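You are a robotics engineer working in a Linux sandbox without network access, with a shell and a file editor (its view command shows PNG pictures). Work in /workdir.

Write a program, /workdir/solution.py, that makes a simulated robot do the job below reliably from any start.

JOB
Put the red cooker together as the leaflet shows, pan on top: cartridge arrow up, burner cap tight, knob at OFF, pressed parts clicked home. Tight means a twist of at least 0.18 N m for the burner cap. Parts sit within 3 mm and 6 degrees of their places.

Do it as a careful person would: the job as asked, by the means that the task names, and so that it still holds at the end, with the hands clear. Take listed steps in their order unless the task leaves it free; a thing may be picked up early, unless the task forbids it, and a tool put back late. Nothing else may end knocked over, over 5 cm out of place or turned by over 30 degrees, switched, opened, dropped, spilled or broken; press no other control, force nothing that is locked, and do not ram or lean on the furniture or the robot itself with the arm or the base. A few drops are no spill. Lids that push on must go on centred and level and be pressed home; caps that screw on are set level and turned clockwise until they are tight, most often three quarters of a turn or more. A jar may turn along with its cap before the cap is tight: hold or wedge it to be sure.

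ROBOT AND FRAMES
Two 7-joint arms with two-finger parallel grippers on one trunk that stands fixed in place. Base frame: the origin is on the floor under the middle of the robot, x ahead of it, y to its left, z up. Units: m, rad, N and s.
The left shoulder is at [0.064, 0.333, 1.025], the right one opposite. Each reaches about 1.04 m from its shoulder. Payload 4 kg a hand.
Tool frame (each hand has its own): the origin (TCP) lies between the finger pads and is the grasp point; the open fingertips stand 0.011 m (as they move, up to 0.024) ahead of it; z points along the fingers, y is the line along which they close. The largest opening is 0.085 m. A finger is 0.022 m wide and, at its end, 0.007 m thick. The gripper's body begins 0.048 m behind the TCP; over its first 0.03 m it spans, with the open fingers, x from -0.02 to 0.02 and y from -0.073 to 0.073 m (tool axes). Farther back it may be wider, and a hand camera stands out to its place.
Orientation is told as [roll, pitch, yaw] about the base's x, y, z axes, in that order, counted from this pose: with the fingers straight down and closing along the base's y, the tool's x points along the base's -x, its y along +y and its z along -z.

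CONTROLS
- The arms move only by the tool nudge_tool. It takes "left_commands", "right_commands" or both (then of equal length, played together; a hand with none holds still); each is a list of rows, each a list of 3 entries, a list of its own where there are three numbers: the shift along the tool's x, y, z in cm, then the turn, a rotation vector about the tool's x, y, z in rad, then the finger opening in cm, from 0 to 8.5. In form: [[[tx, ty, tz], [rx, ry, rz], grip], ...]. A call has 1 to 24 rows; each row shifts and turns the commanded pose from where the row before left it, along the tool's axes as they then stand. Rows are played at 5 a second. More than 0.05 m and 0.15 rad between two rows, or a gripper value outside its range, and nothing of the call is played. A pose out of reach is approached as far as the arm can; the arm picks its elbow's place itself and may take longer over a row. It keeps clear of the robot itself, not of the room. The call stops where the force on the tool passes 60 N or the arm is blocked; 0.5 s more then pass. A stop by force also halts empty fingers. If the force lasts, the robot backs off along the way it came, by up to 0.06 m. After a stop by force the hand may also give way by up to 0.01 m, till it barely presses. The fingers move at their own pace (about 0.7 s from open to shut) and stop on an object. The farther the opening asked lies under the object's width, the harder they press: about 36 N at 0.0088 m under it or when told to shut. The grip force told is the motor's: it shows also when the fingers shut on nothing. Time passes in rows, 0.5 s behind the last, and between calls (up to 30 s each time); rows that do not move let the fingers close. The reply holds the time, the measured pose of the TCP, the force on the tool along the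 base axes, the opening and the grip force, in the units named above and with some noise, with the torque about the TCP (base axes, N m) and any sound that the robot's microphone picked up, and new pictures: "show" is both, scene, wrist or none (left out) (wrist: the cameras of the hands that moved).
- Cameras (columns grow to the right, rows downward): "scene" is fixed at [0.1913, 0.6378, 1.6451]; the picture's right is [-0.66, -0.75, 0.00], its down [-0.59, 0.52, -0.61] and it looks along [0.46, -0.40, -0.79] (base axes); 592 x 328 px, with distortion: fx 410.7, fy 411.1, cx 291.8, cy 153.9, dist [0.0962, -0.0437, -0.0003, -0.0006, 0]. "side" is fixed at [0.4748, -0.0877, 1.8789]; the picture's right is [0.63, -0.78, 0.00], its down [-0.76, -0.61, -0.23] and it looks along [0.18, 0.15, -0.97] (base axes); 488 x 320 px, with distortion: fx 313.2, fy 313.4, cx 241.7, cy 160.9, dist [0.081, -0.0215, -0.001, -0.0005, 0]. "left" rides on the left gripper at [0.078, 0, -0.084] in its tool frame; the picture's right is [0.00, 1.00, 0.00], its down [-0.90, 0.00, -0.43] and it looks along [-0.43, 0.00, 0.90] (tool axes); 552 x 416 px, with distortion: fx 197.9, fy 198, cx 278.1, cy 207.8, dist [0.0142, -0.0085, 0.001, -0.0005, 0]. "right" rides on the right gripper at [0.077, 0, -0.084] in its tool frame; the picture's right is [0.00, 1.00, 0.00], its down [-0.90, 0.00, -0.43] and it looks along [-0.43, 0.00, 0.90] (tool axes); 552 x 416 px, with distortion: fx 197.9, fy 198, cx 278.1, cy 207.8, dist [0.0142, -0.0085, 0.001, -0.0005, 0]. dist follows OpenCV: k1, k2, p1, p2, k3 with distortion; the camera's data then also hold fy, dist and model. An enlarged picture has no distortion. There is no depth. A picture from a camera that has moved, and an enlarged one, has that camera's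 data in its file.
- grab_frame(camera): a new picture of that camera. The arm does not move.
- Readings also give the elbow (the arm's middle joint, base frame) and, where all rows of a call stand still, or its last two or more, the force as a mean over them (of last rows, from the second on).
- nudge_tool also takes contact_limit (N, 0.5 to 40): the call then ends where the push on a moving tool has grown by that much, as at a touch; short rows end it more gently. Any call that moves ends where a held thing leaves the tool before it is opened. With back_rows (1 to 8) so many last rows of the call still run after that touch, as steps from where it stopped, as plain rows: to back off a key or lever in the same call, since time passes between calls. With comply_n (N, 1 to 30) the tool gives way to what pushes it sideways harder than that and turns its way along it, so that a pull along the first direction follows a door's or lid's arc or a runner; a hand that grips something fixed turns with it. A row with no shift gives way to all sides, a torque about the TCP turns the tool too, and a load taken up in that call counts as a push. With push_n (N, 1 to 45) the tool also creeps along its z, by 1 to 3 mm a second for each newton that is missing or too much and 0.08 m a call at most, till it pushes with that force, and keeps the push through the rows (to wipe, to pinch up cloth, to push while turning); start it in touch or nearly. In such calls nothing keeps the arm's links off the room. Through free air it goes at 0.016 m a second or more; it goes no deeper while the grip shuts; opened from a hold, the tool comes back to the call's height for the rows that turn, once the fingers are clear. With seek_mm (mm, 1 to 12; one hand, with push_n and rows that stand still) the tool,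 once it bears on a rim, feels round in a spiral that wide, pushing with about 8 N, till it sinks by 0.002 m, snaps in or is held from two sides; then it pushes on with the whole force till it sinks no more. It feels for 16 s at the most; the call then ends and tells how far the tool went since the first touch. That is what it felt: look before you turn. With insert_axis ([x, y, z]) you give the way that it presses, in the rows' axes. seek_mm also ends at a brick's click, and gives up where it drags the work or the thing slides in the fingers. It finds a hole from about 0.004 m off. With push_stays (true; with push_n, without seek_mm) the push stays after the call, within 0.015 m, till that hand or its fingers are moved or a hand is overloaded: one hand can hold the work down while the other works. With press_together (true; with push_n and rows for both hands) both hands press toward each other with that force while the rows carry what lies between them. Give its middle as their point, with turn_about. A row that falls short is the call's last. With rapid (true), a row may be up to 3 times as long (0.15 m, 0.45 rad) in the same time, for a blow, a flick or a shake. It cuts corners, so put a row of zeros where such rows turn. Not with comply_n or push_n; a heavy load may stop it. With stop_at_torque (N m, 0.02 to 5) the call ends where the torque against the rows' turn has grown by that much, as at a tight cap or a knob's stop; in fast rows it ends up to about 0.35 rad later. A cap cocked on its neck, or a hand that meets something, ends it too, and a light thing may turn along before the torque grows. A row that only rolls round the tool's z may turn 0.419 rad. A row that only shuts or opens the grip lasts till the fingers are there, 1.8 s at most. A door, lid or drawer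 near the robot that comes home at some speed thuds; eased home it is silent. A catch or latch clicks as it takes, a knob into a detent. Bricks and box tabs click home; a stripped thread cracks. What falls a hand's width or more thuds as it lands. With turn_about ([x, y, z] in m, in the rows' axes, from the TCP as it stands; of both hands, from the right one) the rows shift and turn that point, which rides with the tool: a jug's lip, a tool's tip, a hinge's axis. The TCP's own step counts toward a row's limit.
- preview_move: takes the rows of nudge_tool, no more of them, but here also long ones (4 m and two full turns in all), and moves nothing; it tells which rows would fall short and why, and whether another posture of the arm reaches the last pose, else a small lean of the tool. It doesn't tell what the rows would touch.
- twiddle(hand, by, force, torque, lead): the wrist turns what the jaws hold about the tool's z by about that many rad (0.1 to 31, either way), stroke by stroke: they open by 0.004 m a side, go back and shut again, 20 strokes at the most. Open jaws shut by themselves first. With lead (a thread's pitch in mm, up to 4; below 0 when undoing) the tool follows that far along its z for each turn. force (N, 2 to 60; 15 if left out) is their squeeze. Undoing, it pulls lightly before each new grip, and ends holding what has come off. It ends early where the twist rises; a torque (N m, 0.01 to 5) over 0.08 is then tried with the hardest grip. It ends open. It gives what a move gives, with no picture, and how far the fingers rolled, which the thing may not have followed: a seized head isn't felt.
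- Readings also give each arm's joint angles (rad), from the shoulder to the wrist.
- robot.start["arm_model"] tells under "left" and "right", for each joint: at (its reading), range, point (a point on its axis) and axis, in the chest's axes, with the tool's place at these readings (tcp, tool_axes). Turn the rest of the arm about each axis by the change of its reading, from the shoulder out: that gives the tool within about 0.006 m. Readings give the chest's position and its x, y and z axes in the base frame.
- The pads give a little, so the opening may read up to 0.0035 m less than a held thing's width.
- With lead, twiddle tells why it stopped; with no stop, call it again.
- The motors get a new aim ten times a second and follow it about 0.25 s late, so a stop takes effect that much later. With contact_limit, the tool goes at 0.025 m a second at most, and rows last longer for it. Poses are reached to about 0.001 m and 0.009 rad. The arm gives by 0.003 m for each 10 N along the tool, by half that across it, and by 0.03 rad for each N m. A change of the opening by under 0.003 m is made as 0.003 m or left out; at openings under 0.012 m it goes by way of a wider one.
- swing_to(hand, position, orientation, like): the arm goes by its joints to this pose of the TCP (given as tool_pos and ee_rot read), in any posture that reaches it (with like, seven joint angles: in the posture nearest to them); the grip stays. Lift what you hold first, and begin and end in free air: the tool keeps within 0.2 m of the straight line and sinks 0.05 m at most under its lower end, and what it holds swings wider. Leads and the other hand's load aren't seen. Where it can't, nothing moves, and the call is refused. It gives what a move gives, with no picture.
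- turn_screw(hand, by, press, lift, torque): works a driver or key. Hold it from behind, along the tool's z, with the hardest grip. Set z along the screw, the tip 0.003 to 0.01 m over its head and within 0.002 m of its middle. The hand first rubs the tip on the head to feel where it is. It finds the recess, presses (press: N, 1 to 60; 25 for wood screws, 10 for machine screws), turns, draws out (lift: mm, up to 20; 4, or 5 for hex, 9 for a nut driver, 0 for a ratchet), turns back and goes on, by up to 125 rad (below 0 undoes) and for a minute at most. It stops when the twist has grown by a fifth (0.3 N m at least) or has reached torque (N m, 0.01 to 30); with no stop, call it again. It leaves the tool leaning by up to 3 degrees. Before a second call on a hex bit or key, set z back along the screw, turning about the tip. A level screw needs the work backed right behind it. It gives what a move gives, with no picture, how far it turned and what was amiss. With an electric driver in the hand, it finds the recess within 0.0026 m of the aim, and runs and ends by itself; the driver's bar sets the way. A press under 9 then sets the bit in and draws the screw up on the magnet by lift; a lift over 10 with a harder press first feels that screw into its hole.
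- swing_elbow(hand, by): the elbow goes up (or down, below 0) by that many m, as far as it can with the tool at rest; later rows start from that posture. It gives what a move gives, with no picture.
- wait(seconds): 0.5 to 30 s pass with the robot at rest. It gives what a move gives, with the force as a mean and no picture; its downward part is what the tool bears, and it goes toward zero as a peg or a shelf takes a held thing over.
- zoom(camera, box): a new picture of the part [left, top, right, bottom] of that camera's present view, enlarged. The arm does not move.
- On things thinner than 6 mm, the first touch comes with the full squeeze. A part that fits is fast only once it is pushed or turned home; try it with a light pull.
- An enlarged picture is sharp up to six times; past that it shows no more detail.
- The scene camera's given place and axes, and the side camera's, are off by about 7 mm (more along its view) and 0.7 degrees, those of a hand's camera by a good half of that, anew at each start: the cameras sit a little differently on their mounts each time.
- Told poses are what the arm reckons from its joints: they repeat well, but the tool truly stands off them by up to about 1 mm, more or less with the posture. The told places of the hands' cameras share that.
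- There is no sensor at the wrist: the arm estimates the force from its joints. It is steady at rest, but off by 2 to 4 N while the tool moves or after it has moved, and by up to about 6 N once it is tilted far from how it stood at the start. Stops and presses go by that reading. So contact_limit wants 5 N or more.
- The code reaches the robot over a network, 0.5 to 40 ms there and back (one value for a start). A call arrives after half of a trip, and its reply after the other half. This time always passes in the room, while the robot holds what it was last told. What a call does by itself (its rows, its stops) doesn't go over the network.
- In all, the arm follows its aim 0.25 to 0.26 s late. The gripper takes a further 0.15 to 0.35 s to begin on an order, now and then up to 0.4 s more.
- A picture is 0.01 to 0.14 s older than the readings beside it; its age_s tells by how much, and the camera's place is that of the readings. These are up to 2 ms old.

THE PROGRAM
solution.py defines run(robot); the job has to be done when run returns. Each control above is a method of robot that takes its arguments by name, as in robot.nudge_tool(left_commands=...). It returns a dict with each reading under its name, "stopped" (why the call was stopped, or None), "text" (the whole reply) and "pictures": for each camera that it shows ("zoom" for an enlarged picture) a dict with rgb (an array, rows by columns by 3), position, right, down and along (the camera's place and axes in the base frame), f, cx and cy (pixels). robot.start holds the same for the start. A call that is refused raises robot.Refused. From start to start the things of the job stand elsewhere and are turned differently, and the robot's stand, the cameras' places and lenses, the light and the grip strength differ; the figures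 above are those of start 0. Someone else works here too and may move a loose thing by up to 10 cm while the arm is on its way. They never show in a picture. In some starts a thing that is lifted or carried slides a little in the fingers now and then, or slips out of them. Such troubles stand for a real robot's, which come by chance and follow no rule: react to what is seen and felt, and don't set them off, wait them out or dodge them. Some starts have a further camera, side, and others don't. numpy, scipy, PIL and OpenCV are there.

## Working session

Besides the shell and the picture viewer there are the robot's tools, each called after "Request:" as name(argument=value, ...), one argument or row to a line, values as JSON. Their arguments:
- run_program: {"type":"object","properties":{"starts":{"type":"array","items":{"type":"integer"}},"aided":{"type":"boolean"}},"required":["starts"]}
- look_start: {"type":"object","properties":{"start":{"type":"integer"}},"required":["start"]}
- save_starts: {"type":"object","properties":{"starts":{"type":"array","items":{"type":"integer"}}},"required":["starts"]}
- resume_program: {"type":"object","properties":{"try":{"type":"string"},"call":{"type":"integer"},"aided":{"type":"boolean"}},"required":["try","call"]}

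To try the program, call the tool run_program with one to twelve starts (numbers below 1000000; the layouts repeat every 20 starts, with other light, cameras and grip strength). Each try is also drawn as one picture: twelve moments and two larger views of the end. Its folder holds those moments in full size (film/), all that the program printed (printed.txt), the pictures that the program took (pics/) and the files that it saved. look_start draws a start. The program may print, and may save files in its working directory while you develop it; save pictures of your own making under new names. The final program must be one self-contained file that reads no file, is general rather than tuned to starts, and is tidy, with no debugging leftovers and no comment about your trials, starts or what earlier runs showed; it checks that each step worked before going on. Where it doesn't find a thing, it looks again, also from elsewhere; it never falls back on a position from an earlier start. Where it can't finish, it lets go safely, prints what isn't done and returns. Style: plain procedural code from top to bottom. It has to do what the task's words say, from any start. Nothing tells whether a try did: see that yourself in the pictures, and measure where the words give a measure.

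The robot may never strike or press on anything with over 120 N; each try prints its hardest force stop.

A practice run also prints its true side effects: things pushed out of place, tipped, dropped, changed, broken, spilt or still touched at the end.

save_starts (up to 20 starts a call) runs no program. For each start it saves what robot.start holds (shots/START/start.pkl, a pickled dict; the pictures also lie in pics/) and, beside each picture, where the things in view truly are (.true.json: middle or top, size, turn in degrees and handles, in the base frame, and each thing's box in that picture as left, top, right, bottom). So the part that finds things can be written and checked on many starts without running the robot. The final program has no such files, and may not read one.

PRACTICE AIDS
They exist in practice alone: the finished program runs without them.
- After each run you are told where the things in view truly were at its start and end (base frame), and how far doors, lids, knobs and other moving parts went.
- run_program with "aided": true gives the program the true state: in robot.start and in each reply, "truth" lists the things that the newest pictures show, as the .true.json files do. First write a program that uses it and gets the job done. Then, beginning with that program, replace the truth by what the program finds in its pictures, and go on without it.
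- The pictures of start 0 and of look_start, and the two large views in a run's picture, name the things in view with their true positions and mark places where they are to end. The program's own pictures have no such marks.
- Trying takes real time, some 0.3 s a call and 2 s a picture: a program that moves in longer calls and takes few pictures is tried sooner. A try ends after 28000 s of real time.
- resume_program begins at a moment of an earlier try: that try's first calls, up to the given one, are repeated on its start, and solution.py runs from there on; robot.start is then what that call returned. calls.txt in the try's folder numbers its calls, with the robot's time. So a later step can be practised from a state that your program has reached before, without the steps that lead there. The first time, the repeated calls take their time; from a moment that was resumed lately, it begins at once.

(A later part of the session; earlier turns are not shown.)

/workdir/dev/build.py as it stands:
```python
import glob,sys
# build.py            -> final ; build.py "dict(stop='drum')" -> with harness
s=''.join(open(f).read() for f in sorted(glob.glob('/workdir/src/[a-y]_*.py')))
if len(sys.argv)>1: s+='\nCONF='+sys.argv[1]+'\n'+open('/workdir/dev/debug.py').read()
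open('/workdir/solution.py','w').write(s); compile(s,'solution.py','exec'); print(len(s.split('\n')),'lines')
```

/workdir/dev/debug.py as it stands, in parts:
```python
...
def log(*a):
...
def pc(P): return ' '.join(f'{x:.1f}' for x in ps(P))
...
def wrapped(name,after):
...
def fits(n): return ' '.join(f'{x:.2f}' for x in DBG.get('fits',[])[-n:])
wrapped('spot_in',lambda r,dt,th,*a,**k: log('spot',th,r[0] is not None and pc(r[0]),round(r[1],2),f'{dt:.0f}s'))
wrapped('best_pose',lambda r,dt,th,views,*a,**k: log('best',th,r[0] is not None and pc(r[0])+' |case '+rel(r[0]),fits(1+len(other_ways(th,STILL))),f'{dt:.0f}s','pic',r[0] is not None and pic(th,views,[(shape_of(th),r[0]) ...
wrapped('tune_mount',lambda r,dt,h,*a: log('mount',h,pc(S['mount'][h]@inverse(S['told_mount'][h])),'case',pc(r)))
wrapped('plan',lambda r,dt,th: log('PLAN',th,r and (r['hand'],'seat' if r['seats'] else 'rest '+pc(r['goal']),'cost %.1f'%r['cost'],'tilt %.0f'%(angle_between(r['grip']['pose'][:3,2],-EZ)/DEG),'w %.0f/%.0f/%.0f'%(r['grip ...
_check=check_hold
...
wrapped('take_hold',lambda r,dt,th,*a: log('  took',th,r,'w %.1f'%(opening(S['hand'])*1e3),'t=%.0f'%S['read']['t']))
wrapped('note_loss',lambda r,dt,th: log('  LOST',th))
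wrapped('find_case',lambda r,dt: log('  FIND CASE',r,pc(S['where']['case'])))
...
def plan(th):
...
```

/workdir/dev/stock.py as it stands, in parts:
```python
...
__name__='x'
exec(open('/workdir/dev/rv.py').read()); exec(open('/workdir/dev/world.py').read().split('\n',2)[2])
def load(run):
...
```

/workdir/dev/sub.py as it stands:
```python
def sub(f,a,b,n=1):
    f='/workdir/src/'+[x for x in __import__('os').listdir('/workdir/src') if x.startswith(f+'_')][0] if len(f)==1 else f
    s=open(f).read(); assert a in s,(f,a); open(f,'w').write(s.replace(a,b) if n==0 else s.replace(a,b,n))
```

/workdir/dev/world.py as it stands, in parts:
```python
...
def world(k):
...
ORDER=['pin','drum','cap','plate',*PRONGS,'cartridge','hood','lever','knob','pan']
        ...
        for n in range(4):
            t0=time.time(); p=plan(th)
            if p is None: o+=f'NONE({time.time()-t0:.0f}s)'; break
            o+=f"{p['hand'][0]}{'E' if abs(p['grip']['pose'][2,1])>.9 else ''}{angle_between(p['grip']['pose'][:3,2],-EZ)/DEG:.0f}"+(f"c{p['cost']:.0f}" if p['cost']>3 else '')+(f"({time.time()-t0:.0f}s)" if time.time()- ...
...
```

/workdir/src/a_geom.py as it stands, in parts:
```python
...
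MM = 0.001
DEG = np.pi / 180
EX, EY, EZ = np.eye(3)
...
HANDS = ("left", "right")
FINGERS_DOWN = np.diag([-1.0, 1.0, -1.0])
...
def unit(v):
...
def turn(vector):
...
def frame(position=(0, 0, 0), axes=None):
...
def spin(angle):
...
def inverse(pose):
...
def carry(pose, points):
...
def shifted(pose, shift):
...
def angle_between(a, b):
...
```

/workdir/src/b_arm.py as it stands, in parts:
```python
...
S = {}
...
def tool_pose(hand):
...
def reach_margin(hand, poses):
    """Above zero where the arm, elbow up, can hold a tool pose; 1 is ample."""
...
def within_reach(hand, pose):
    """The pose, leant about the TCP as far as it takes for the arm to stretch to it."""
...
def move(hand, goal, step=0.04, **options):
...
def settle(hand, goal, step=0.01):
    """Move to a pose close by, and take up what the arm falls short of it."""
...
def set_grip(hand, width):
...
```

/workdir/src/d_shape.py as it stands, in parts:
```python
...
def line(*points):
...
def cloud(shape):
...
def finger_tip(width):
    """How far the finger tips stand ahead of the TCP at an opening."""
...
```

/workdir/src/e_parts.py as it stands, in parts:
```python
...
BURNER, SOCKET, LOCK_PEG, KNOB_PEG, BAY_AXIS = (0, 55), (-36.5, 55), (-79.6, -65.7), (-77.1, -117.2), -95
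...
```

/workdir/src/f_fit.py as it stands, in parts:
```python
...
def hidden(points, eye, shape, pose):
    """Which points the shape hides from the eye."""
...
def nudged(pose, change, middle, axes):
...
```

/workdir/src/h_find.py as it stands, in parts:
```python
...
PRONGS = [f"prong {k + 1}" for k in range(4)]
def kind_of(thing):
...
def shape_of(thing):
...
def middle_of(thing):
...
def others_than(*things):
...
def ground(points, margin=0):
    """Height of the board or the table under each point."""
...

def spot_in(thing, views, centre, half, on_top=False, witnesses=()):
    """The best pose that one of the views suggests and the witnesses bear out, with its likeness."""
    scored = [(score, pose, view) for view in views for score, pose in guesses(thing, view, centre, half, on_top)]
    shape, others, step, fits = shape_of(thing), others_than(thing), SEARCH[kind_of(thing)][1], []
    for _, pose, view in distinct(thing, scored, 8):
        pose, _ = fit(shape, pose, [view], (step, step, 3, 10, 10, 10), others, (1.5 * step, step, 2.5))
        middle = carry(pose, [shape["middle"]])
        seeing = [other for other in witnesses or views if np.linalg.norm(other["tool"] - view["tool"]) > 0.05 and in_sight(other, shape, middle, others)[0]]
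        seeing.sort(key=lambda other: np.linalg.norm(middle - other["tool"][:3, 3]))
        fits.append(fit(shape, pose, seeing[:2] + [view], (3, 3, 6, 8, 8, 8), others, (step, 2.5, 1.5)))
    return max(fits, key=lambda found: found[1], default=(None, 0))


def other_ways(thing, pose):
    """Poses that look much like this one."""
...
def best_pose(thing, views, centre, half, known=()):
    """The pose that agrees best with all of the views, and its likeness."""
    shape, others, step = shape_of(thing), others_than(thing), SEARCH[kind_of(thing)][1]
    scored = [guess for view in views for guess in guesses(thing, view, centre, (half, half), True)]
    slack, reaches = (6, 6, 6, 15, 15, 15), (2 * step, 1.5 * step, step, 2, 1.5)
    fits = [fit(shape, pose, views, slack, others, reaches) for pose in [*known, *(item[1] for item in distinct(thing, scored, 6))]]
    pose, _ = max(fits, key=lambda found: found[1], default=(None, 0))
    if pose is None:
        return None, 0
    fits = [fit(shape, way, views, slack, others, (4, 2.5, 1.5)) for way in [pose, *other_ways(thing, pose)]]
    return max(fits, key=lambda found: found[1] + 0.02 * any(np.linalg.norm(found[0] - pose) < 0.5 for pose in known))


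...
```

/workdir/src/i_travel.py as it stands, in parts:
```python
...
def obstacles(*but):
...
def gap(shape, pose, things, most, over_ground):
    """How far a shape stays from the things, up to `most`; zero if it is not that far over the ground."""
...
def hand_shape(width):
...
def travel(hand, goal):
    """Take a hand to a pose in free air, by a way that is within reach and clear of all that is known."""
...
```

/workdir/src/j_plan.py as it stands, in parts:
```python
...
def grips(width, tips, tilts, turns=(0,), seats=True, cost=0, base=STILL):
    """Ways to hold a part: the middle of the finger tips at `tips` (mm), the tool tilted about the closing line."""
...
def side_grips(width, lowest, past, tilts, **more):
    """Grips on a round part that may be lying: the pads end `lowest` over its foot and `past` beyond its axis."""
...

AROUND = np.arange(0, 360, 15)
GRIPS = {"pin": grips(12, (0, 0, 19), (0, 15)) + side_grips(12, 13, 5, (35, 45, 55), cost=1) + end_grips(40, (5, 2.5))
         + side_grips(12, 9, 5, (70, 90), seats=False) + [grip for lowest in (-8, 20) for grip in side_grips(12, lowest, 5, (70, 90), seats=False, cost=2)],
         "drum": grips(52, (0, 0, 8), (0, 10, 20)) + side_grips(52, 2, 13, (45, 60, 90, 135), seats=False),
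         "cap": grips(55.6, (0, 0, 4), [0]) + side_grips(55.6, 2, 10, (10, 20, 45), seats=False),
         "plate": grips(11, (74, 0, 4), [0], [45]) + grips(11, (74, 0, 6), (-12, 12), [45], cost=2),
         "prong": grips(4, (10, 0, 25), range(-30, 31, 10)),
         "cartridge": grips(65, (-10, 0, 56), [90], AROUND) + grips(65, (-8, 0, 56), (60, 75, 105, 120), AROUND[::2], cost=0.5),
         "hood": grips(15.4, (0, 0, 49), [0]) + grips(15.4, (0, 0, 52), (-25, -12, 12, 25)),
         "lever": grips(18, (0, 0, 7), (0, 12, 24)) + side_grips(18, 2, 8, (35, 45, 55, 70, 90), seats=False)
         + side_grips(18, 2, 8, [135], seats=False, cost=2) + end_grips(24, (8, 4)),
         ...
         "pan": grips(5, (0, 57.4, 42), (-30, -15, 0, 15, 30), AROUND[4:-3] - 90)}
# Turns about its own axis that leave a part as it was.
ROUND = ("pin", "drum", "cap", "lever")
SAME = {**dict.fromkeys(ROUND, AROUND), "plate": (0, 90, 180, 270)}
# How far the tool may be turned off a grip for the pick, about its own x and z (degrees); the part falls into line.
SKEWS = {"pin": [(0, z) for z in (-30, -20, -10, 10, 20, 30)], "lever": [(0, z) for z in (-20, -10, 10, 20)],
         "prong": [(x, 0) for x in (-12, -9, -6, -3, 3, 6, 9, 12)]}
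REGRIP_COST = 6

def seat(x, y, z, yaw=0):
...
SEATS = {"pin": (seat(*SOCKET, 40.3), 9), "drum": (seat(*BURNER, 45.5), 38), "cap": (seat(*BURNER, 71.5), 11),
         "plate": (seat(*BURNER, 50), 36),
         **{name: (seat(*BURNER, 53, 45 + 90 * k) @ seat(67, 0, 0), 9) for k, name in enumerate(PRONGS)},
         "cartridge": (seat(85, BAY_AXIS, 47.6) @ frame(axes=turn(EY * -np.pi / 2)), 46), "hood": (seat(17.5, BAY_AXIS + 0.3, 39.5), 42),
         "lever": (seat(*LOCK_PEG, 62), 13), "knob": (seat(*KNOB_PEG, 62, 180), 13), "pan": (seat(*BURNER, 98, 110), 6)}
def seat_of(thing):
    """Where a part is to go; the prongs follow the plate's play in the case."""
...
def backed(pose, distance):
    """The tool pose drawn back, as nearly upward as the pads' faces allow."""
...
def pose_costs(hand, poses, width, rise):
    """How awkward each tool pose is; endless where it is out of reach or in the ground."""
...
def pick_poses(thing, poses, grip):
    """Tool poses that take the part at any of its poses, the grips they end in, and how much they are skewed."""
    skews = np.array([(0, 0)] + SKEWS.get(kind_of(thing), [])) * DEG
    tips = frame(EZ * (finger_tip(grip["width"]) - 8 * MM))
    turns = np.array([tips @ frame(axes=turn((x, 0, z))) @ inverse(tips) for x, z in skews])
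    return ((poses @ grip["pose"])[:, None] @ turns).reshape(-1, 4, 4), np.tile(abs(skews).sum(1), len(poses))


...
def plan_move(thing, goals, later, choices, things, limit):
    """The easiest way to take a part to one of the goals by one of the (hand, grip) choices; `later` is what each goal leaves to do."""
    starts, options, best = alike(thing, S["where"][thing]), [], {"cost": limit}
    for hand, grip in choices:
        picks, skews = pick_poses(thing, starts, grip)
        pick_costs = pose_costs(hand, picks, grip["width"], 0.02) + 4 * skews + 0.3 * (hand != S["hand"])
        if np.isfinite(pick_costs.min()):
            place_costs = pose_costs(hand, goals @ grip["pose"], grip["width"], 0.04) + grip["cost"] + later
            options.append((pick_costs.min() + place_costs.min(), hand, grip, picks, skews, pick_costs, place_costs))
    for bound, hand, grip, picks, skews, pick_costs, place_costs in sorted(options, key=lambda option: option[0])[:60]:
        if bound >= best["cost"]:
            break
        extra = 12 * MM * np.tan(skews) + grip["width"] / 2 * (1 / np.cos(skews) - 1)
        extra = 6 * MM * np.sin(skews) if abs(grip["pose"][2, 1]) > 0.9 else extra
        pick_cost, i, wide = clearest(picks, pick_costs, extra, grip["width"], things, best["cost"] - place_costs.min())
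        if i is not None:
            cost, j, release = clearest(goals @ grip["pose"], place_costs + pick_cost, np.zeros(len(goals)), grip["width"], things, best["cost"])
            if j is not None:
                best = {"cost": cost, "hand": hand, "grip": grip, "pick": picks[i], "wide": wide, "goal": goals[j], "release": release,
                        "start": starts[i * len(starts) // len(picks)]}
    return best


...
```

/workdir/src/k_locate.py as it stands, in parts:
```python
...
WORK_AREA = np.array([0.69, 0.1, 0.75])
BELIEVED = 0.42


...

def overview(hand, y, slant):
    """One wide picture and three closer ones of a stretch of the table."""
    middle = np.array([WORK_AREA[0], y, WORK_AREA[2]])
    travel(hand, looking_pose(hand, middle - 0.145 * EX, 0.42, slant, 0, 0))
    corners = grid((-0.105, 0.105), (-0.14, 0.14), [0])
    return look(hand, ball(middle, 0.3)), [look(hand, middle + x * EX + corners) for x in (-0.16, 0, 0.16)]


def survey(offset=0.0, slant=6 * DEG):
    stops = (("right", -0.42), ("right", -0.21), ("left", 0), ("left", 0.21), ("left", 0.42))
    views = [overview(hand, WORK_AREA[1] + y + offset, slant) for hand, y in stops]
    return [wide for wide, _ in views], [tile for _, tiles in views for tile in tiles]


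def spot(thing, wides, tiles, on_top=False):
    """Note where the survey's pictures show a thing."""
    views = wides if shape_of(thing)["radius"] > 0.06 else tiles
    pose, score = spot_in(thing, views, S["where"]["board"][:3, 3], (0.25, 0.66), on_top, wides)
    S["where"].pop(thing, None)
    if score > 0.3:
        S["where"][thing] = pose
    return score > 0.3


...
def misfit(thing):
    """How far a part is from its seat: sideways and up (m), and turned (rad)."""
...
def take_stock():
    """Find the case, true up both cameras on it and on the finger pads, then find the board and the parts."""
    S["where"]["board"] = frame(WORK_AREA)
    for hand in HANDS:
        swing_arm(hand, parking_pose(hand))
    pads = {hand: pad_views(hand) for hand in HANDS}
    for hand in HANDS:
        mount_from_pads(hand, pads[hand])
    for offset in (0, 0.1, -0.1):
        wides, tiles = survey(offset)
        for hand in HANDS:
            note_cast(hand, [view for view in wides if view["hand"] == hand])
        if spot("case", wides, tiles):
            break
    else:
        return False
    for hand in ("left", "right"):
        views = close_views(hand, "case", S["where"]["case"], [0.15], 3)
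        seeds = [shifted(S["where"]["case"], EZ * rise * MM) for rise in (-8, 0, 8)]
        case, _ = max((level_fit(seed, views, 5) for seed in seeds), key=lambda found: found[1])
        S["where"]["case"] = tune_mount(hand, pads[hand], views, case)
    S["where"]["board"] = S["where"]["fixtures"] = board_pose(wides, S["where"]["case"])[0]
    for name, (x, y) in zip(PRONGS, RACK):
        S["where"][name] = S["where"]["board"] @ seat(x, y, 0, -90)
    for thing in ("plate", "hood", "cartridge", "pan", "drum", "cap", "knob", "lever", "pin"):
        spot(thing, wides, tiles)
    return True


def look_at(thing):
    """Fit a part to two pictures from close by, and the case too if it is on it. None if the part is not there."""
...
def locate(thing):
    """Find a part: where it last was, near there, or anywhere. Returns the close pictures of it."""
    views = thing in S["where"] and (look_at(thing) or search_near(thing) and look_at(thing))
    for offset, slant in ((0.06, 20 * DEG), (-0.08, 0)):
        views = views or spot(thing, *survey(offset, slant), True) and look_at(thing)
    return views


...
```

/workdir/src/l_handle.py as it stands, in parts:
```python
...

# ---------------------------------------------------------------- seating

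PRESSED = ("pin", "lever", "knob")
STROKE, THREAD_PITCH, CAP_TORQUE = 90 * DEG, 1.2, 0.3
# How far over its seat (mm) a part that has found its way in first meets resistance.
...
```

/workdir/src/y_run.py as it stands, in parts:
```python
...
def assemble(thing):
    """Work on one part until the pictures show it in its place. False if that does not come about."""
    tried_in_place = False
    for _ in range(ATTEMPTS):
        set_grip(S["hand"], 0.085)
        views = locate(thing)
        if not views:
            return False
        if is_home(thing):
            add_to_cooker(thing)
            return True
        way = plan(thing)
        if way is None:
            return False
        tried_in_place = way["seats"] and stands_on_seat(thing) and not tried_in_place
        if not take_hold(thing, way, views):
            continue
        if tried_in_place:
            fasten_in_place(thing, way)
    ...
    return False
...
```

View /workdir/v/a.jpg

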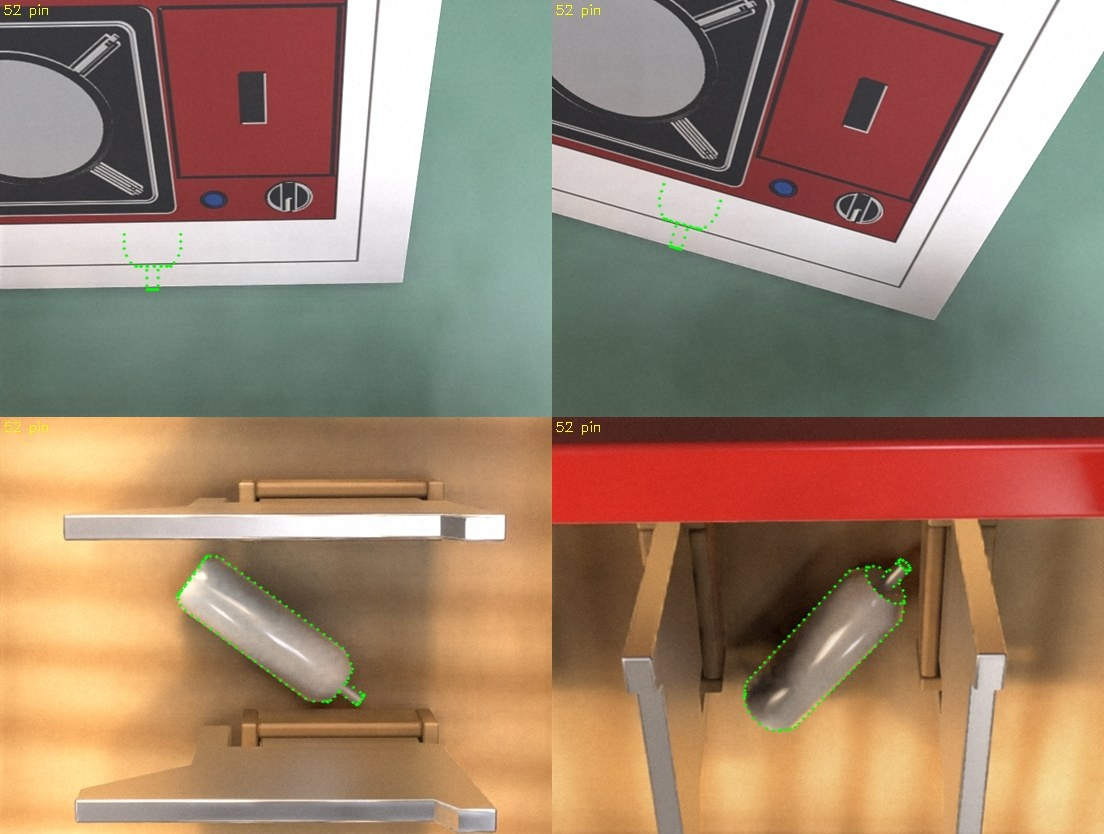

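```bash
cd /workdir
python3 - <<'EOF'
exec(open('dev/sub.py').read())
sub('j','''AROUND = np.arange(0, 360, 15)
''','''AROUND = np.arange(0, 360, 15)
PRONG_EDGES = frame((-0.45 * MM, 0, 42.2 * MM), turn(EY * 4.9 * DEG)) @ spin(-np.pi / 2)
''')
sub('j','''grips(4, (10, 0, 25), range(-30, 31, 10)),''','''grips(4, (10, 0, 25), range(-30, 31, 10)) + grips(65.3, (0, 0, -5.5), range(-18, 19, 6), base=PRONG_EDGES, cost=1),''')
sub('j','''# How far the tool may be turned off a grip for the pick, about its own x and z (degrees); the part falls into line.
SKEWS = {"pin": [(0, z) for z in (-30, -20, -10, 10, 20, 30)], "lever": [(0, z) for z in (-20, -10, 10, 20)],
         "prong": [(x, 0) for x in (-12, -9, -6, -3, 3, 6, 9, 12)]}
''','''# How far the tool may be twisted off a grip for the pick (degrees); the part falls into line.
SKEWS = {"pin": (0, -10, 10, -20, 20, -30, 30), "lever": (0, -10, 10, -20, 20)}
''')
sub('j','''    skews = np.array([(0, 0)] + SKEWS.get(kind_of(thing), [])) * DEG
    tips = frame(EZ * (finger_tip(grip["width"]) - 8 * MM))
    turns = np.array([tips @ frame(axes=turn((x, 0, z))) @ inverse(tips) for x, z in skews])
    return ((poses @ grip["pose"])[:, None] @ turns).reshape(-1, 4, 4), np.tile(abs(skews).sum(1), len(poses))
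''','''    skews = np.array(SKEWS.get(thing, [0]) if abs(grip["pose"][2, 1]) < 0.9 else [0]) * DEG
    picks = (poses @ grip["pose"])[:, None] @ np.array([spin(skew) for skew in skews])
    return picks.reshape(-1, 4, 4), np.tile(abs(skews), len(poses))
''')
sub('j','''        extra = 6 * MM * np.sin(skews) if abs(grip["pose"][2, 1]) > 0.9 else extra
''','')
s=open('src/j_plan.py').read()
s+='''

def lies_under_something(thing):
    """Whether a small part, lifted straight up, would catch on another."""
    shape, middle = shape_of(thing), middle_of(thing)
    points = middle + 0.93 * (carry(S["where"][thing], cloud(shape)) - middle) + 0.01 * EZ
    return thing in PRESSED and any(hidden(points, middle + 10 * EZ, *other).any() for other in others_than(thing))


def plan_rake(thing):
    """A way to draw a small part out of a tight place between the open fingers. Only loose parts may be nudged."""
    shape, middle = shape_of(thing), middle_of(thing)
    points = carry(S["where"][thing], shape["corners"])
    things, fixed = obstacles(thing), obstacles(thing, *set(SEATS) - set(PRONGS))
    footprints, ways = cKDTree(fixed.data[:, :2]), []
    for hand, yaw, tilt, aside in itertools.product(HANDS, AROUND * DEG, np.arange(-2, 3) * 13 * DEG, np.arange(-2, 3) * 3.5 * MM):
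        level = S["where"]["board"][:3, :3] @ turn(EZ * yaw)
        axes, wide = level @ turn(EY * tilt) @ FINGERS_DOWN, 2 * abs((points - middle) @ level[:, 1]).max() + 7 * MM
        tips = np.r_[middle[:2], points[:, 2].min() + MM + 8.5 * MM * abs(np.sin(tilt))] + aside * level[:, 0]
        first = frame(tips - finger_tip(0.012) * axes[:, 2], axes)
        if wide > 0.085 or reach_margin(hand, first) < 0.1 or gap(hand_shape(wide), first, things, 2 * MM, 0.3 * MM) < 1.5 * MM:
            continue
        start = min(gap(hand_shape(wide), backed(first, distance), things, 6 * MM, 0.3 * MM) for distance in (0, 0.01, 0.025, 0.045))
        for sign in (-1, 1):
            room, cost = start, abs(aside) / (7 * MM) + pose_costs(hand, first[None], wide, 0.02)[0]
            for distance in sign * np.arange(1, 11) * 0.01:
                last, end = shifted(first, distance * level[:, 1]), middle + distance * level[:, 1]
                room = min(room, gap(hand_shape(wide), last, fixed, 6 * MM, 0.3 * MM))
                if room < 1.5 * MM or reach_margin(hand, last) < 0 or ground(end) != ground(middle):
                    break
                cost += 0.2 + (gap(hand_shape(wide), last, things, 2 * MM, 0) < 2 * MM)
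                if abs(distance) > 0.025 and footprints.query(end[:2])[0] > shape["radius"] + 8 * MM:
                    ways.append({"cost": cost + 14 * MM / room, "hand": hand, "wide": wide, "first": first, "last": last})
                    break
    return min(ways, key=lambda way: way["cost"], default=None)
'''
open('src/j_plan.py','w').write(s)
sub('j','''SAME = {''','''PRESSED = ("pin", "lever", "knob")
SAME = {''')
sub('j','''# Turns about its own axis that leave a part as it was.
ROUND = ("pin", "drum", "cap", "lever")
PRESSED = ("pin", "lever", "knob")
''','''ROUND, PRESSED = ("pin", "drum", "cap", "lever"), ("pin", "lever", "knob")
# Turns about its own axis that leave a part as it was.
''')
sub('l','''PRESSED = ("pin", "lever", "knob")
''','')
sub('l','''# ---------------------------------------------------------------- seating
''','''def rake_out(thing):
    """Draw a part into the open, and look again at what the hand came near. False if there is no way to."""
    way = plan_rake(thing)
    if way is None:
        return False
    hand = way["hand"]
    if travel(hand, within_reach(hand, backed(way["first"], 0.045))):
        set_grip(hand, way["wide"])
        settle(hand, backed(way["first"], 0.012))
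        if move(hand, way["first"], 0.004, contact_limit=8) and move(hand, way["last"], 0.004, contact_limit=10):
            set_grip(hand, 0.008)
        set_grip(hand, way["wide"])
        S["where"][thing] = shifted(S["where"][thing], (tool_pose(hand) - way["first"])[:3, 3] * [1, 1, 0])
        fingers = cKDTree(carry(tool_pose(hand), cloud(hand_shape(way["wide"]))))
        move(hand, within_reach(hand, backed(tool_pose(hand), 0.06)), 0.015)
        set_grip(hand, 0.085)
        for name in set(SEATS) & set(S["where"]) - {thing}:
            if gap(shape_of(name), S["where"][name], fingers, 4 * MM, -1) < 4 * MM:
                locate(name)
    return True


# ---------------------------------------------------------------- seating
''')
sub('y','''        way = plan(thing)
        if way is None:
            return False
''','''        way = None if misfit(thing)[0] > 0.01 and lies_under_something(thing) else plan(thing)
        if way is None:
            if not rake_out(thing):
                return False
            continue
''')
# survey from elsewhere, plausibility
sub('k','''def overview(hand, y, slant):''','''def overview(hand, y, outward):''')
sub('k','''middle - 0.145 * EX, 0.42, slant, 0, 0))''','''middle + (outward - 0.145) * EX, 0.42, 6 * DEG, 0, 0))''')
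sub('k','''def survey(offset=0.0, slant=6 * DEG):''','''def survey(sideways, outward):''')
sub('k','''WORK_AREA[1] + y + offset, slant)''','''WORK_AREA[1] + y + sideways, outward)''')
sub('k','''S["where"]["board"][:3, 3], (0.25, 0.66), on_top, wides)''','''S["where"]["board"][:3, 3] - 0.03 * EX, (0.24, 0.66), on_top, wides)''')
sub('k','''    for offset in (0, 0.1, -0.1):
        wides, tiles = survey(offset)
''','''    for stand in SURVEY_STANDS:
        wides, tiles = survey(*stand)
''')
sub('k','''    for offset, slant in ((0.06, 20 * DEG), (-0.08, 0)):
        views = views or spot(thing, *survey(offset, slant), True) and look_at(thing)
''','''    for stand in SURVEY_STANDS[1:] + SURVEY_STANDS[:1]:
        views = views or spot(thing, *survey(*stand), True) and look_at(thing)
''')
sub('k','''BELIEVED = 0.42
''','''SURVEY_STANDS = [(0, 0), (-0.06, 0.2), (0.08, -0.1)]
BELIEVED = 0.42
''')
sub('h','''def spot_in(thing''','''def grounded(thing, fits, leeway):
    """Those of the fitted poses that neither sink into the table nor hang high over it."""
    corners = [carry(pose, shape_of(thing)["corners"]) for pose, _ in fits]
    heights = [(points[:, 2] - ground(points, -leeway)).min() for points in corners]
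    return [found for found, height in zip(fits, heights) if -leeway < height < 0.13]


def spot_in(thing''')
sub('h','''    return max(fits, key=lambda found: found[1], default=(None, 0))


def other_ways''','''    return max(grounded(thing, fits, 0.03 if thing == "case" else 0.009), key=lambda found: found[1], default=(None, 0))


def other_ways''')
sub('h','''    pose, _ = max(fits, key=lambda found: found[1], default=(None, 0))
    if pose is None''','''    pose, _ = max(grounded(thing, fits, 0.005), key=lambda found: found[1], default=(None, 0))
    if pose is None''')
sub('dev/debug.py','''wrapped('note_loss\'''','''wrapped('plan_rake',lambda r,dt,th: log('RAKE',th,r and (r['hand'],'cost %.1f'%r['cost'],pc(r['first']),pc(r['last'])),f'{dt:.0f}s'))
wrapped('note_loss\'''')
sub('dev/world.py','''t0=time.time(); p=plan(th)
''','''t0=time.time(); p=None if lies_under_something(th) else plan(th)
            if p is None:
                r=plan_rake(th); o+='UNDER'*bool(lies_under_something(th))
                if r:
                    o+=f"rake{r['cost']:.0f}{np.round((r['last']-r['first'])[:2,3]*1e3)}({time.time()-t0:.0f}s)>"; m=middle_of(th)+(r['last']-r['first'])[:3,3]
                    R=np.array([EZ,np.cross(unit(r['last'][:3,0]*[1,1,0]),EZ),unit(r['last'][:3,0]*[1,1,0])]).T; S['where'][th]=frame(m-R@shape_of(th)['middle'],R); continue
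''')
EOF
grep -n "def ground" -A6 src/h_find.py; cat dev/lib.py; time ONLY="pin prong 1 prong 2 prong 3 prong 4" python3 dev/world.py $(seq 0 19)
```

```text
46:def ground(points, margin=0):
47-    """Height of the board or the table under each point."""
48-    board = S["where"]["board"]
49-    beside = (abs(carry(inverse(board), points)[..., :2]) - margin > [0.165, 0.46]).any(-1)
50-    return board[2, 3] - BOARD_THICKNESS * MM * beside
51-
52-
--
109:def grounded(thing, fits, leeway):
110-    """Those of the fitted poses that neither sink into the table nor hang high over it."""
111-    corners = [carry(pose, shape_of(thing)["corners"]) for pose, _ in fits]
112-    heights = [(points[:, 2] - ground(points, -leeway)).min() for points in corners]
113-    return [found for found, height in zip(fits, heights) if -leeway < height < 0.13]
114-
115-
import glob as _g, pickle, json, time, sys, os
for _f in sorted(_g.glob('/workdir/src/[a-y]_*.py')): exec(compile(open(_f).read(),_f,'exec'))
np.set_printoptions(precision=4,suppress=True,linewidth=200)
def T(name,r=None):
    r=r or S['robot'].start
    return [t for t in r['truth'] if name in t['name']]
def rundir(d):
    if d=='last': return sorted(_g.glob('/workdir/runs/*'))[-1]
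    return d if os.path.exists(d) else _g.glob('/workdir/runs/'+d+'*')[0]
0 pin:r90c8(4s)>r35 p1:l10 p2:l0 p3:l0 p4:l13
1 pin:l55c5 p1:l10 p2:l0 p3:l0 p4:l13c4
2 pin:l55c5 p1:l10 p2:l0 p3:l0 p4:l19c4
3 pin:l70c8(4s)>r15 p1:l10 p2:l0 p3:l0 p4:l19c4
4 pin:lE90c19(5s)>l45 p1:l10 p2:l0 p3:l0 p4:l13
5 pin:l90c15(3s)>l35 p1:l10 p2:l0 p3:l0 p4:l13c3
6 pin:rake12[ -1. -40.](4s)>rake5[ -8. -29.](4s)>rake4[ -1. -30.](5s)>rake4[ 1. 30.](5s)> p1:l10 p2:l0 p3:l0 p4:l19c4
7 pin:l90c14(3s)>l45 p1:l10 p2:l0 p3:l10 p4:rake13[30. 52.](2s)>NONE(0s)
8 pin:l90c9(3s)>l35 p1:l10 p2:l0 p3:l0 p4:l13
9 pin:rake9[-1. 60.](6s)>NONE(5s) p1:l0 p2:l0 p3:l0 p4:l13
10 pin:l90c9(3s)>l35 p1:l0 p2:l0 p3:l0 p4:l13
11 pin:r35 p1:l10 p2:l0 p3:l0 p4:l19c4
12 pin:rE90c10(4s)>l35 p1:l10 p2:l0 p3:l0 p4:l13c4
13 pin:r35 p1:l10 p2:l0 p3:l0 p4:l13c3
14 pin:rE90c10(3s)>r45c4 p1:l10 p2:l0 p3:l0 p4:l19c4
15 pin:l90c18(4s)>l45 p1:l10 p2:l0 p3:l0 p4:l13c3
16 pin:l45 p1:l0 p2:l0 p3:l0 p4:l13
17 pin:l90c11(3s)>l35 p1:l10 p2:l0 p3:l10 p4:rake13[30. 52.](2s)>NONE(0s)
18 pin:r70c9(3s)>l0 p1:l10 p2:l0 p3:l0 p4:l19c4
19 pin:r90c16(4s)>r35 p1:l0 p2:l0 p3:l0 p4:l13
real	1m40.707s
user	1m40.208s
sys	0m0.132s
```

```bash
cd /workdir && grep -A16 -e "--- 7 " dev/all.txt | cut -c1-90 && grep "pan prong" dev/all.txt | awk '{print $3,$4}' | sort | tail -22 | tr '\n' ' ' && cat > /tmp/t.py <<'EOF'
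__name__='x'
exec(open('/workdir/dev/world.py').read())
world(7)
for th in ORDER[:7]: S['where'][th]=seat_of(th)
th='prong 4'; things=obstacles(th)
for g in GRIPS['prong'][14:]:
    P=(S['where'][th]@g['pose'])[None]; G=(seat_of(th)@g['pose'])[None]
    print(round(angle_between(g['pose'][:3,2],-EZ)/DEG),reach_margin('left',P),pose_costs('left',P,g['width'],0.02),[round(gap(hand_shape(w),P[0],things,.007,0)*1e3,1) for w in(.065,.073,.081)],reach_margin('left',G),pose_costs('left',G,g['width'],0.04),[round(gap(hand_shape(w),G[0],things,.007,0)*1e3,1) for w in(.065,.073,.081)])
EOF
python3 /tmp/t.py
```

```text
--- 7 {'scene': ((328, 592), 434.8, [0.1, 0.67, 1.61]), 'right': ((416, 552), 197.9, [0.37
    burner cap [0.534, 0.383, 0.76] [0.056, 0.056, 0.016] 39.0 0 [0.752, 0.768] 
    burner drum [0.565, 0.499, 0.765] [0.052, 0.052, 0.026] 64.0 0 [0.752, 0.778] 
    cartridge hood [0.762, -0.215, 0.783] [0.102, 0.145, 0.063] 71.0 0 [0.752, 0.815] 
    cooker board [0.689, 0.047, 0.763] [0.92, 0.33, 0.046] -90.0 0 [0.74, 0.786] 
    lever grip [0.645, 0.231, 0.761] [0.018, 0.018, 0.024] 155.0 90 [0.75, 0.771] 
    little custard pan [0.737, -0.401, 0.801] [0.228, 0.12, 0.099] 15.0 0 [0.752, 0.851] [
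    pan prong [0.683, 0.253, 0.777] [0.066, 0.004, 0.05] -90.0 0 [0.752, 0.802] 
    pan prong [0.728, 0.253, 0.777] [0.066, 0.004, 0.05] -90.0 0 [0.752, 0.802] 
    pan prong [0.773, 0.253, 0.777] [0.066, 0.004, 0.05] -90.0 0 [0.752, 0.802] 
    pan prong [0.818, 0.253, 0.777] [0.066, 0.004, 0.05] -90.0 0 [0.752, 0.802] 
    pointer knob [0.489, 0.247, 0.756] [0.032, 0.032, 0.028] 97.0 90 [0.737, 0.775] 
    red cooker case [0.689, 0.042, 0.794] [0.3, 0.204, 0.083] -90.0 0 [0.752, 0.835] 
    short orange cartridge [0.604, -0.216, 0.786] [0.065, 0.065, 0.135] -180.0 90 [0.753, 
    spark pin [0.624, 0.269, 0.758] [0.012, 0.012, 0.04] -91.0 90 [0.751, 0.765] 
    square drip plate [0.766, 0.458, 0.759] [0.186, 0.186, 0.015] -144.0 0 [0.752, 0.767] 
--- 8 {'scene': ((328, 592), 346.8, [0.36, 0.93, 1.44]), 'right': ((416, 552), 197.9, [0.3
[0.781, 0.295, [0.782, 0.294, [0.804, 0.338, [0.806, 0.254, [0.807, 0.283, [0.81, 0.285, [0.815, 0.286, [0.815, 0.286, [0.815, 0.286, [0.815, 0.324, [0.815, 0.336, [0.815, 0.336, [0.816, 0.283, [0.818, 0.253, [0.819, 0.317, [0.821, 0.308, [0.823, 0.29, [0.823, 0.322, [0.825, 0.371, [0.826, 0.249, [0.826, 0.295, [0.827, 0.294, 19 [-3.3948] [inf] [np.float64(1.2), np.float64(1.2), np.float64(1.2)] [-1.9073] [inf] [np.float64(4.5), np.float64(6.6), 7.0]
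19 [-3.3948] [inf] [7.0, 7.0, 7.0] [-1.9073] [inf] [np.float64(4.5), np.float64(6.6), 7.0]
13 [-2.6015] [inf] [np.float64(5.1), np.float64(5.1), np.float64(5.1)] [-1.5893] [inf] [np.float64(5.3), 7.0, 7.0]
13 [-2.6015] [inf] [7.0, 7.0, 7.0] [-1.5893] [inf] [np.float64(5.3), 7.0, 7.0]
8 [-1.7841] [inf] [7.0, 7.0, 7.0] [-1.2734] [inf] [np.float64(6.2), 7.0, 7.0]
8 [-1.7841] [inf] [7.0, 7.0, 7.0] [-1.2734] [inf] [np.float64(6.2), 7.0, 7.0]
5 [-0.9492] [inf] [7.0, 7.0, 7.0] [-0.9633] [inf] [7.0, 7.0, 7.0]
5 [-0.9492] [inf] [7.0, 7.0, 7.0] [-0.9633] [inf] [np.float64(7.0), 7.0, 7.0]
8 [-0.1043] [inf] [7.0, 7.0, 7.0] [-0.6628] [inf] [np.float64(6.2), 7.0, 7.0]
8 [-0.5079] [inf] [7.0, 7.0, 7.0] [-0.6628] [inf] [np.float64(6.2), 7.0, 7.0]
13 [0.7423] [0.2672] [7.0, 7.0, 7.0] [-0.3757] [inf] [np.float64(5.3), 7.0, 7.0]
13 [-0.4106] [inf] [7.0, 7.0, 7.0] [-0.3757] [inf] [np.float64(5.3), 7.0, 7.0]
19 [1.] [0.2216] [np.float64(6.4), 7.0, 7.0] [-0.1058] [inf] [np.float64(4.5), np.float64(6.7), 7.0]
19 [-0.3145] [inf] [np.float64(6.2), 7.0, 7.0] [-0.1058] [inf] [np.float64(4.5), np.float64(6.7), 7.0]
```

```bash
cd /workdir && python3 - <<'EOF'
exec(open('dev/sub.py').read())
sub('j','''(seat(*BURNER, 53, 45 + 90 * k) @ seat(67, 0, 0), 9) for k, name in enumerate(PRONGS)}''','''(seat(*BURNER, 53, yaw) @ seat(67, 0, 0), 9) for name, yaw in zip(PRONGS, (-45, -135, 45, 135))}''')
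sub('j','''+ side_grips(12, 9, 5, (70, 90), seats=False) + [grip for lowest in (-8, 20) for grip in side_grips(12, lowest, 5, (70, 90), seats=False, cost=2)],''',
'''+ [grip for lowest, cost in ((9, 0), (-8, 2), (20, 2)) for grip in side_grips(12, lowest, 5, (70, 90, 110), seats=False, cost=cost)],''')
sub('j','''(35, 45, 55, 70, 90), seats=False)''','''(35, 45, 55, 70, 90, 110), seats=False)''')
sub('j','''    shape, middle = shape_of(thing), middle_of(thing)
    points = carry(S["where"][thing], shape["corners"])
    things, fixed''','''    shape, middle = shape_of(thing), middle_of(thing)
    points = carry(S["where"][thing], shape["corners"])
    if thing in PRONGS and S["where"][thing][2, 2] > 0.9:
        return None
    things, fixed''')
EOF
time python3 dev/world.py $(seq 0 9) > /tmp/w1.txt & cd /workdir; python3 dev/world.py $(seq 10 19) > /tmp/w2.txt; wait; cat /tmp/w1.txt /tmp/w2.txt | sed 's/([0-9]*s)//g'
```

```text
0 pin:r90c8>r35 drum:l0 cap:l0 plate:l0 p1:l10 p2:l0 p3:l10 p4:l13 cartridge:r75c5 hood:r12 lever:r70c12>l0 knob:l12 pan:r30
1 pin:l55c5 drum:l0 cap:l0 plate:l0 p1:l10 p2:l0 p3:l10 p4:l13 cartridge:r75c5 hood:r12c6>r12 lever:l45c8>l0 knob:r45c10>l12 pan:r30c10>r15
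2 pin:l55c5 drum:l0 cap:l45c7>l0 plate:l0 p1:l10 p2:l0 p3:l10 p4:l13 cartridge:r75c5 hood:r12c6>r12 lever:r0 knob:l12 pan:r30
3 pin:l70c8>r15 drum:l0 cap:l0 plate:l0 p1:l10 p2:l0 p3:l10 p4:l13 cartridge:r75c5 hood:r12c7>r12 lever:l90c16>l45c8>l0 knob:l12 pan:r15
4 pin:lE90c19>l45 drum:l0 cap:l0 plate:l0 p1:l10 p2:l0 p3:l10 p4:l13 cartridge:r75c5 hood:r12c6>r12 lever:l70c8>l0 knob:r12c3 pan:r30
5 pin:l90c15>l35 drum:l0 cap:l0 plate:l0 p1:l10 p2:l0 p3:l10 p4:l13 cartridge:r75c5 hood:r12c7>r12 lever:l55c8>l0 knob:l12 pan:r15
6 pin:rake12[ -1. -40.]>l110c15>l35 drum:l0 cap:l0 plate:l0 p1:l10 p2:l0 p3:l10 p4:l13 cartridge:r75c5 hood:r12c6>r12 lever:l70c11>r0 knob:r12 pan:r30
7 pin:l90c14>l45 drum:l0 cap:l0 plate:l0 p1:l10 p2:l0 p3:l10 p4:l13 cartridge:r75c5 hood:r0 lever:l90c21>l45c8>l0 knob:r45c8>l12 pan:r15
8 pin:l90c9>l35 drum:l0 cap:l0 plate:l0 p1:l10 p2:l0 p3:l0 p4:l13 cartridge:r75c5 hood:r12c7>r12 lever:r70c8>l0 knob:l12 pan:r30
9 pin:rake9[-1. 60.]>NONE drum:l0 cap:l0 plate:l0 p1:l10 p2:l0 p3:l0 p4:l8 cartridge:l90c4 hood:r12c7>r12 lever:l55c9>l0 knob:l12 pan:r15c7>l0
10 pin:l90c9>l35 drum:l0 cap:l0 plate:l0 p1:l10 p2:l0 p3:l0 p4:l13 cartridge:r75c5 hood:r12c7>r12 lever:l70c9>l0 knob:l12 pan:r30
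11 pin:r35 drum:l0 cap:l0 plate:l0 p1:l10 p2:l0 p3:l10 p4:l13 cartridge:r75c5 hood:r12c7>r12 lever:lE90c15>l45c8>l0 knob:l12 pan:r15
12 pin:rE90c10>l35 drum:l0 cap:l0 plate:l0 p1:l10 p2:l0 p3:l10 p4:l13 cartridge:r75c5 hood:r12c7>r12 lever:lE90c20>l45c8>l0 knob:l60c8>l12 pan:r15
13 pin:r35 drum:l0 cap:l45c7>l0 plate:l0 p1:l10 p2:l0 p3:l10 p4:l13 cartridge:r75c5 hood:r0 lever:lE90c15>l45c8>l0 knob:l12 pan:r0c7>r15
14 pin:rE90c10>r45c4 drum:l0 cap:l0 plate:l0 p1:l10 p2:l0 p3:l10 p4:l13 cartridge:r75c5 hood:r12c6>r12 lever:rE90c15>r45c8>r0 knob:r12c6 pan:r30c5
15 pin:l110c14>l35 drum:l0 cap:l0 plate:l0 p1:l10 p2:l0 p3:l10 p4:l13 cartridge:r75c5 hood:r12c6>r12 lever:rE90c17>l45c8>r0 knob:l12 pan:r30
16 pin:l45 drum:l0 cap:l0 plate:l0 p1:l10 p2:l0 p3:l0 p4:l13 cartridge:l90c4 hood:r12 lever:l55c11>l0 knob:l12 pan:r30
17 pin:l90c11>l35 drum:l0 cap:l0 plate:l0 p1:l10 p2:l0 p3:l10 p4:l13 cartridge:r75c6 hood:r0 lever:l55c9>l0 knob:r12 pan:r15
18 pin:r70c9>l0 drum:l0 cap:l45c8>l0 plate:l0 p1:l10 p2:l0 p3:l10 p4:l13 cartridge:r90c4 hood:r0 lever:lE90c15>l45c8>l0 knob:l12 pan:r15
19 pin:r110c12>r35 drum:l0 cap:l0 plate:l0 p1:l10 p2:l0 p3:l0 p4:l13 cartridge:r75c5 hood:r12c7>r12 lever:lE90c16>l45c8>l0 knob:l24c4 pan:r30
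real	2m3.936s
user	2m3.169s
sys	0m0.120s
```

```bash
cd /workdir && python3 dev/build.py "dict(go_on=True)" && cat > dev/sm <<'EOF'
#!/usr/bin/env python3
# sm run [starts]: only the unusual lines of the logs
import sys,glob,re
import numpy as np
for d in sorted(glob.glob(f'/workdir/runs/{sys.argv[1]}_start*'),key=lambda d:int(d.split('start')[-1])):
    if sys.argv[2:] and d.split('start')[-1] not in sys.argv[2:]: continue
    try: L=open(d+'/log.txt').read().split('\n')
    except FileNotFoundError: continue
    print('##',d.split('/')[-1]); seq=''; stock=True
    for l in L:
        s=re.sub(r'\s+',' ',l.replace('nudge_tool ','').replace("'contact_limit': ",'cl').replace('stopped in row','row')).strip(); w=s.split(' ')
        if len(w)<2: continue
        show=False
        if w[1]=='=====':
            stock=False
            if 'False' in s: show=True
        elif w[1]=='PLAN':
            if 'None' in s: show=True
            else: seq+=' '+(w[2][:4] if w[2]!='prong' else 'p'+w[3])+':'+re.search(r"\('(.)",s)[1]+re.search(r'tilt (\d+)',s)[1]+('' if "'seat'" in s else '>')
        elif w[1]=='hold':
            m=re.search(r'shift \[(.*?)\] turn \[(.*?)\] (\S+)',s); a=np.abs(np.array(m[1].split(),float)).max(); b=np.abs(np.array(m[2].split(),float)).max()
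            show='False' in s or a>2 or b>3 or float(m[3])<0.36
        elif w[1]=='case':
            v=np.array(w[4:10],float); show='False' in s or abs(v[:2]).max()>2 or float(w[-3])<0.36
        elif w[1]=='best':
            sc=[float(x) for x in re.findall(r' (0\.\d\d)(?= )',s)]; show='False' in s[:30] or max(sc or [0])<0.48 or (len(sc)>1 and abs(sc[0]-sc[1])<0.04)
        elif w[1]=='spot': show=not stock or float(w[-2])<0.45
        elif w[1]=='took': show='False' in s
        elif w[1]=='home?':
            v=np.array(re.search(r'\[(.*?)\]',s)[1].split(),float); show='False' in s or v[0]>1.8 or abs(v[1])>2 or v[2]>3
        elif w[1]=='NOTE': show='sought' in s and 'pin' not in s or ('fastened' in s and w[3] in('pin','cap','lever','knob') and 'True' not in s)
        elif w[1] in('mount',): show=False
        elif w[1].startswith('{cl'): show=(w[1] in('{cl14}','{cl8}','{cl10}') and 'TOUCH' in s) or 'thud' in s or 'left the' in s or (w[1] in('{cl5}','{cl6}') and 'TOUCH' not in s) or 'reach' in s or 'blocked' in s or w[1]=='{cl40}'
        elif w[1]=='twiddle': show='torque asked' not in s
        elif w[1]=='screwed': show='False' in s
        elif w[1].startswith("{'push_n"): show='snap' not in s and 'went since' not in s
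        else: show=True
        if show: print('  ',s[:170])
    print('  ',seq)
EOF
chmod +x dev/sm; dev/sm 024 202 | head -30
```

```text
1868 lines
## 024_start202
   47 spot pan 705.7 277.2 775.6 -28.7 18.2 85.0 0.29 28s
   126 hold cap True w 55.8 shift [-3.4 0.5 11.5] turn [-0.2 4.1 -0.4] 0.45 0.45 0.59 0.44 0.38 pic 14
   128 hold cap True w 55.8 shift [0.7 0.5 3.6] turn [ 0. 5.6 -0.2] 0.52 0.51 0.62 0.52 0.59 pic 15
   211 case False moved 0.0 0.0 0.0 0.0 0.0 0.0 to [694.6 84.1 751.6] 0.25 pic 25
   215 spot case 696.0 84.6 749.5 0.4 -1.8 -0.1 0.29 2s
   215 FIND CASE True 694.9 84.2 751.5 0.0 -0.0 -0.1
   220 case False moved 0.0 0.0 0.0 0.0 0.0 0.0 to [694.9 84.2 751.5] 0.25 pic 27
   248 case True moved 0.0 0.0 0.5 0.0 -0.0 0.0 to [694.9 84.3 752. ] 0.35 pic 32
   279 hold prong 1 True w 3.9 shift [0. 0. 0.] turn [0. 0. 0.] 0.29 0.29 0.28 0.26 0.27 pic 37
   287 NOTE sought prong 1 2.5 [2. 1.6]
   371 {cl14} F [ 0.8 -0.8 0. ] w 4.7 | row 6 : TOUCH
   388 {cl14} F [ 4.4 -1.5 -1. ] w 5.1 | row 4 : TOUCH
   406 {cl14} F [ 4.4 -1.7 0.6] w 5.1 | row 4 : TOUCH
   423 {cl14} F [ 2.2 1.7 -0.6] w 4.7 | row 5 : TOUCH
   439 {cl14} F [2. 1. 0.3] w 5.1 | row 4 : TOUCH
   457 {cl14} F [ 5.3 -1.9 0.5] w 5.1 | row 4 : TOUCH
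   473 {cl14} F [ 2.9 -1. 1.5] w 4.7 | row 4 : TOUCH
   491 {cl14} F [ 1.9 -0.1 0.5] w 4.7 | row 5 : TOUCH
   510 {cl14} F [-0.1 0.4 0.5] w 4.3 | row 5 : TOUCH
   528 {cl14} F [ 2.4 -0.6 1.5] w 4.3 | row 4 : TOUCH
   532 ===== prong 4 False call 532 t=928 real 1459
   533 END real 1461 cpu 97 mem 289
    pin:l55 drum:l0 cap:l45> cap:l0 plat:l0 plat:l0 p1:l10 p2:l0 p3:l0 p4:l10 p4:l10 p4:l10 p4:l10 p4:l10 p4:l10 p4:l10 p4:l10 p4:l10 p4:l10
```

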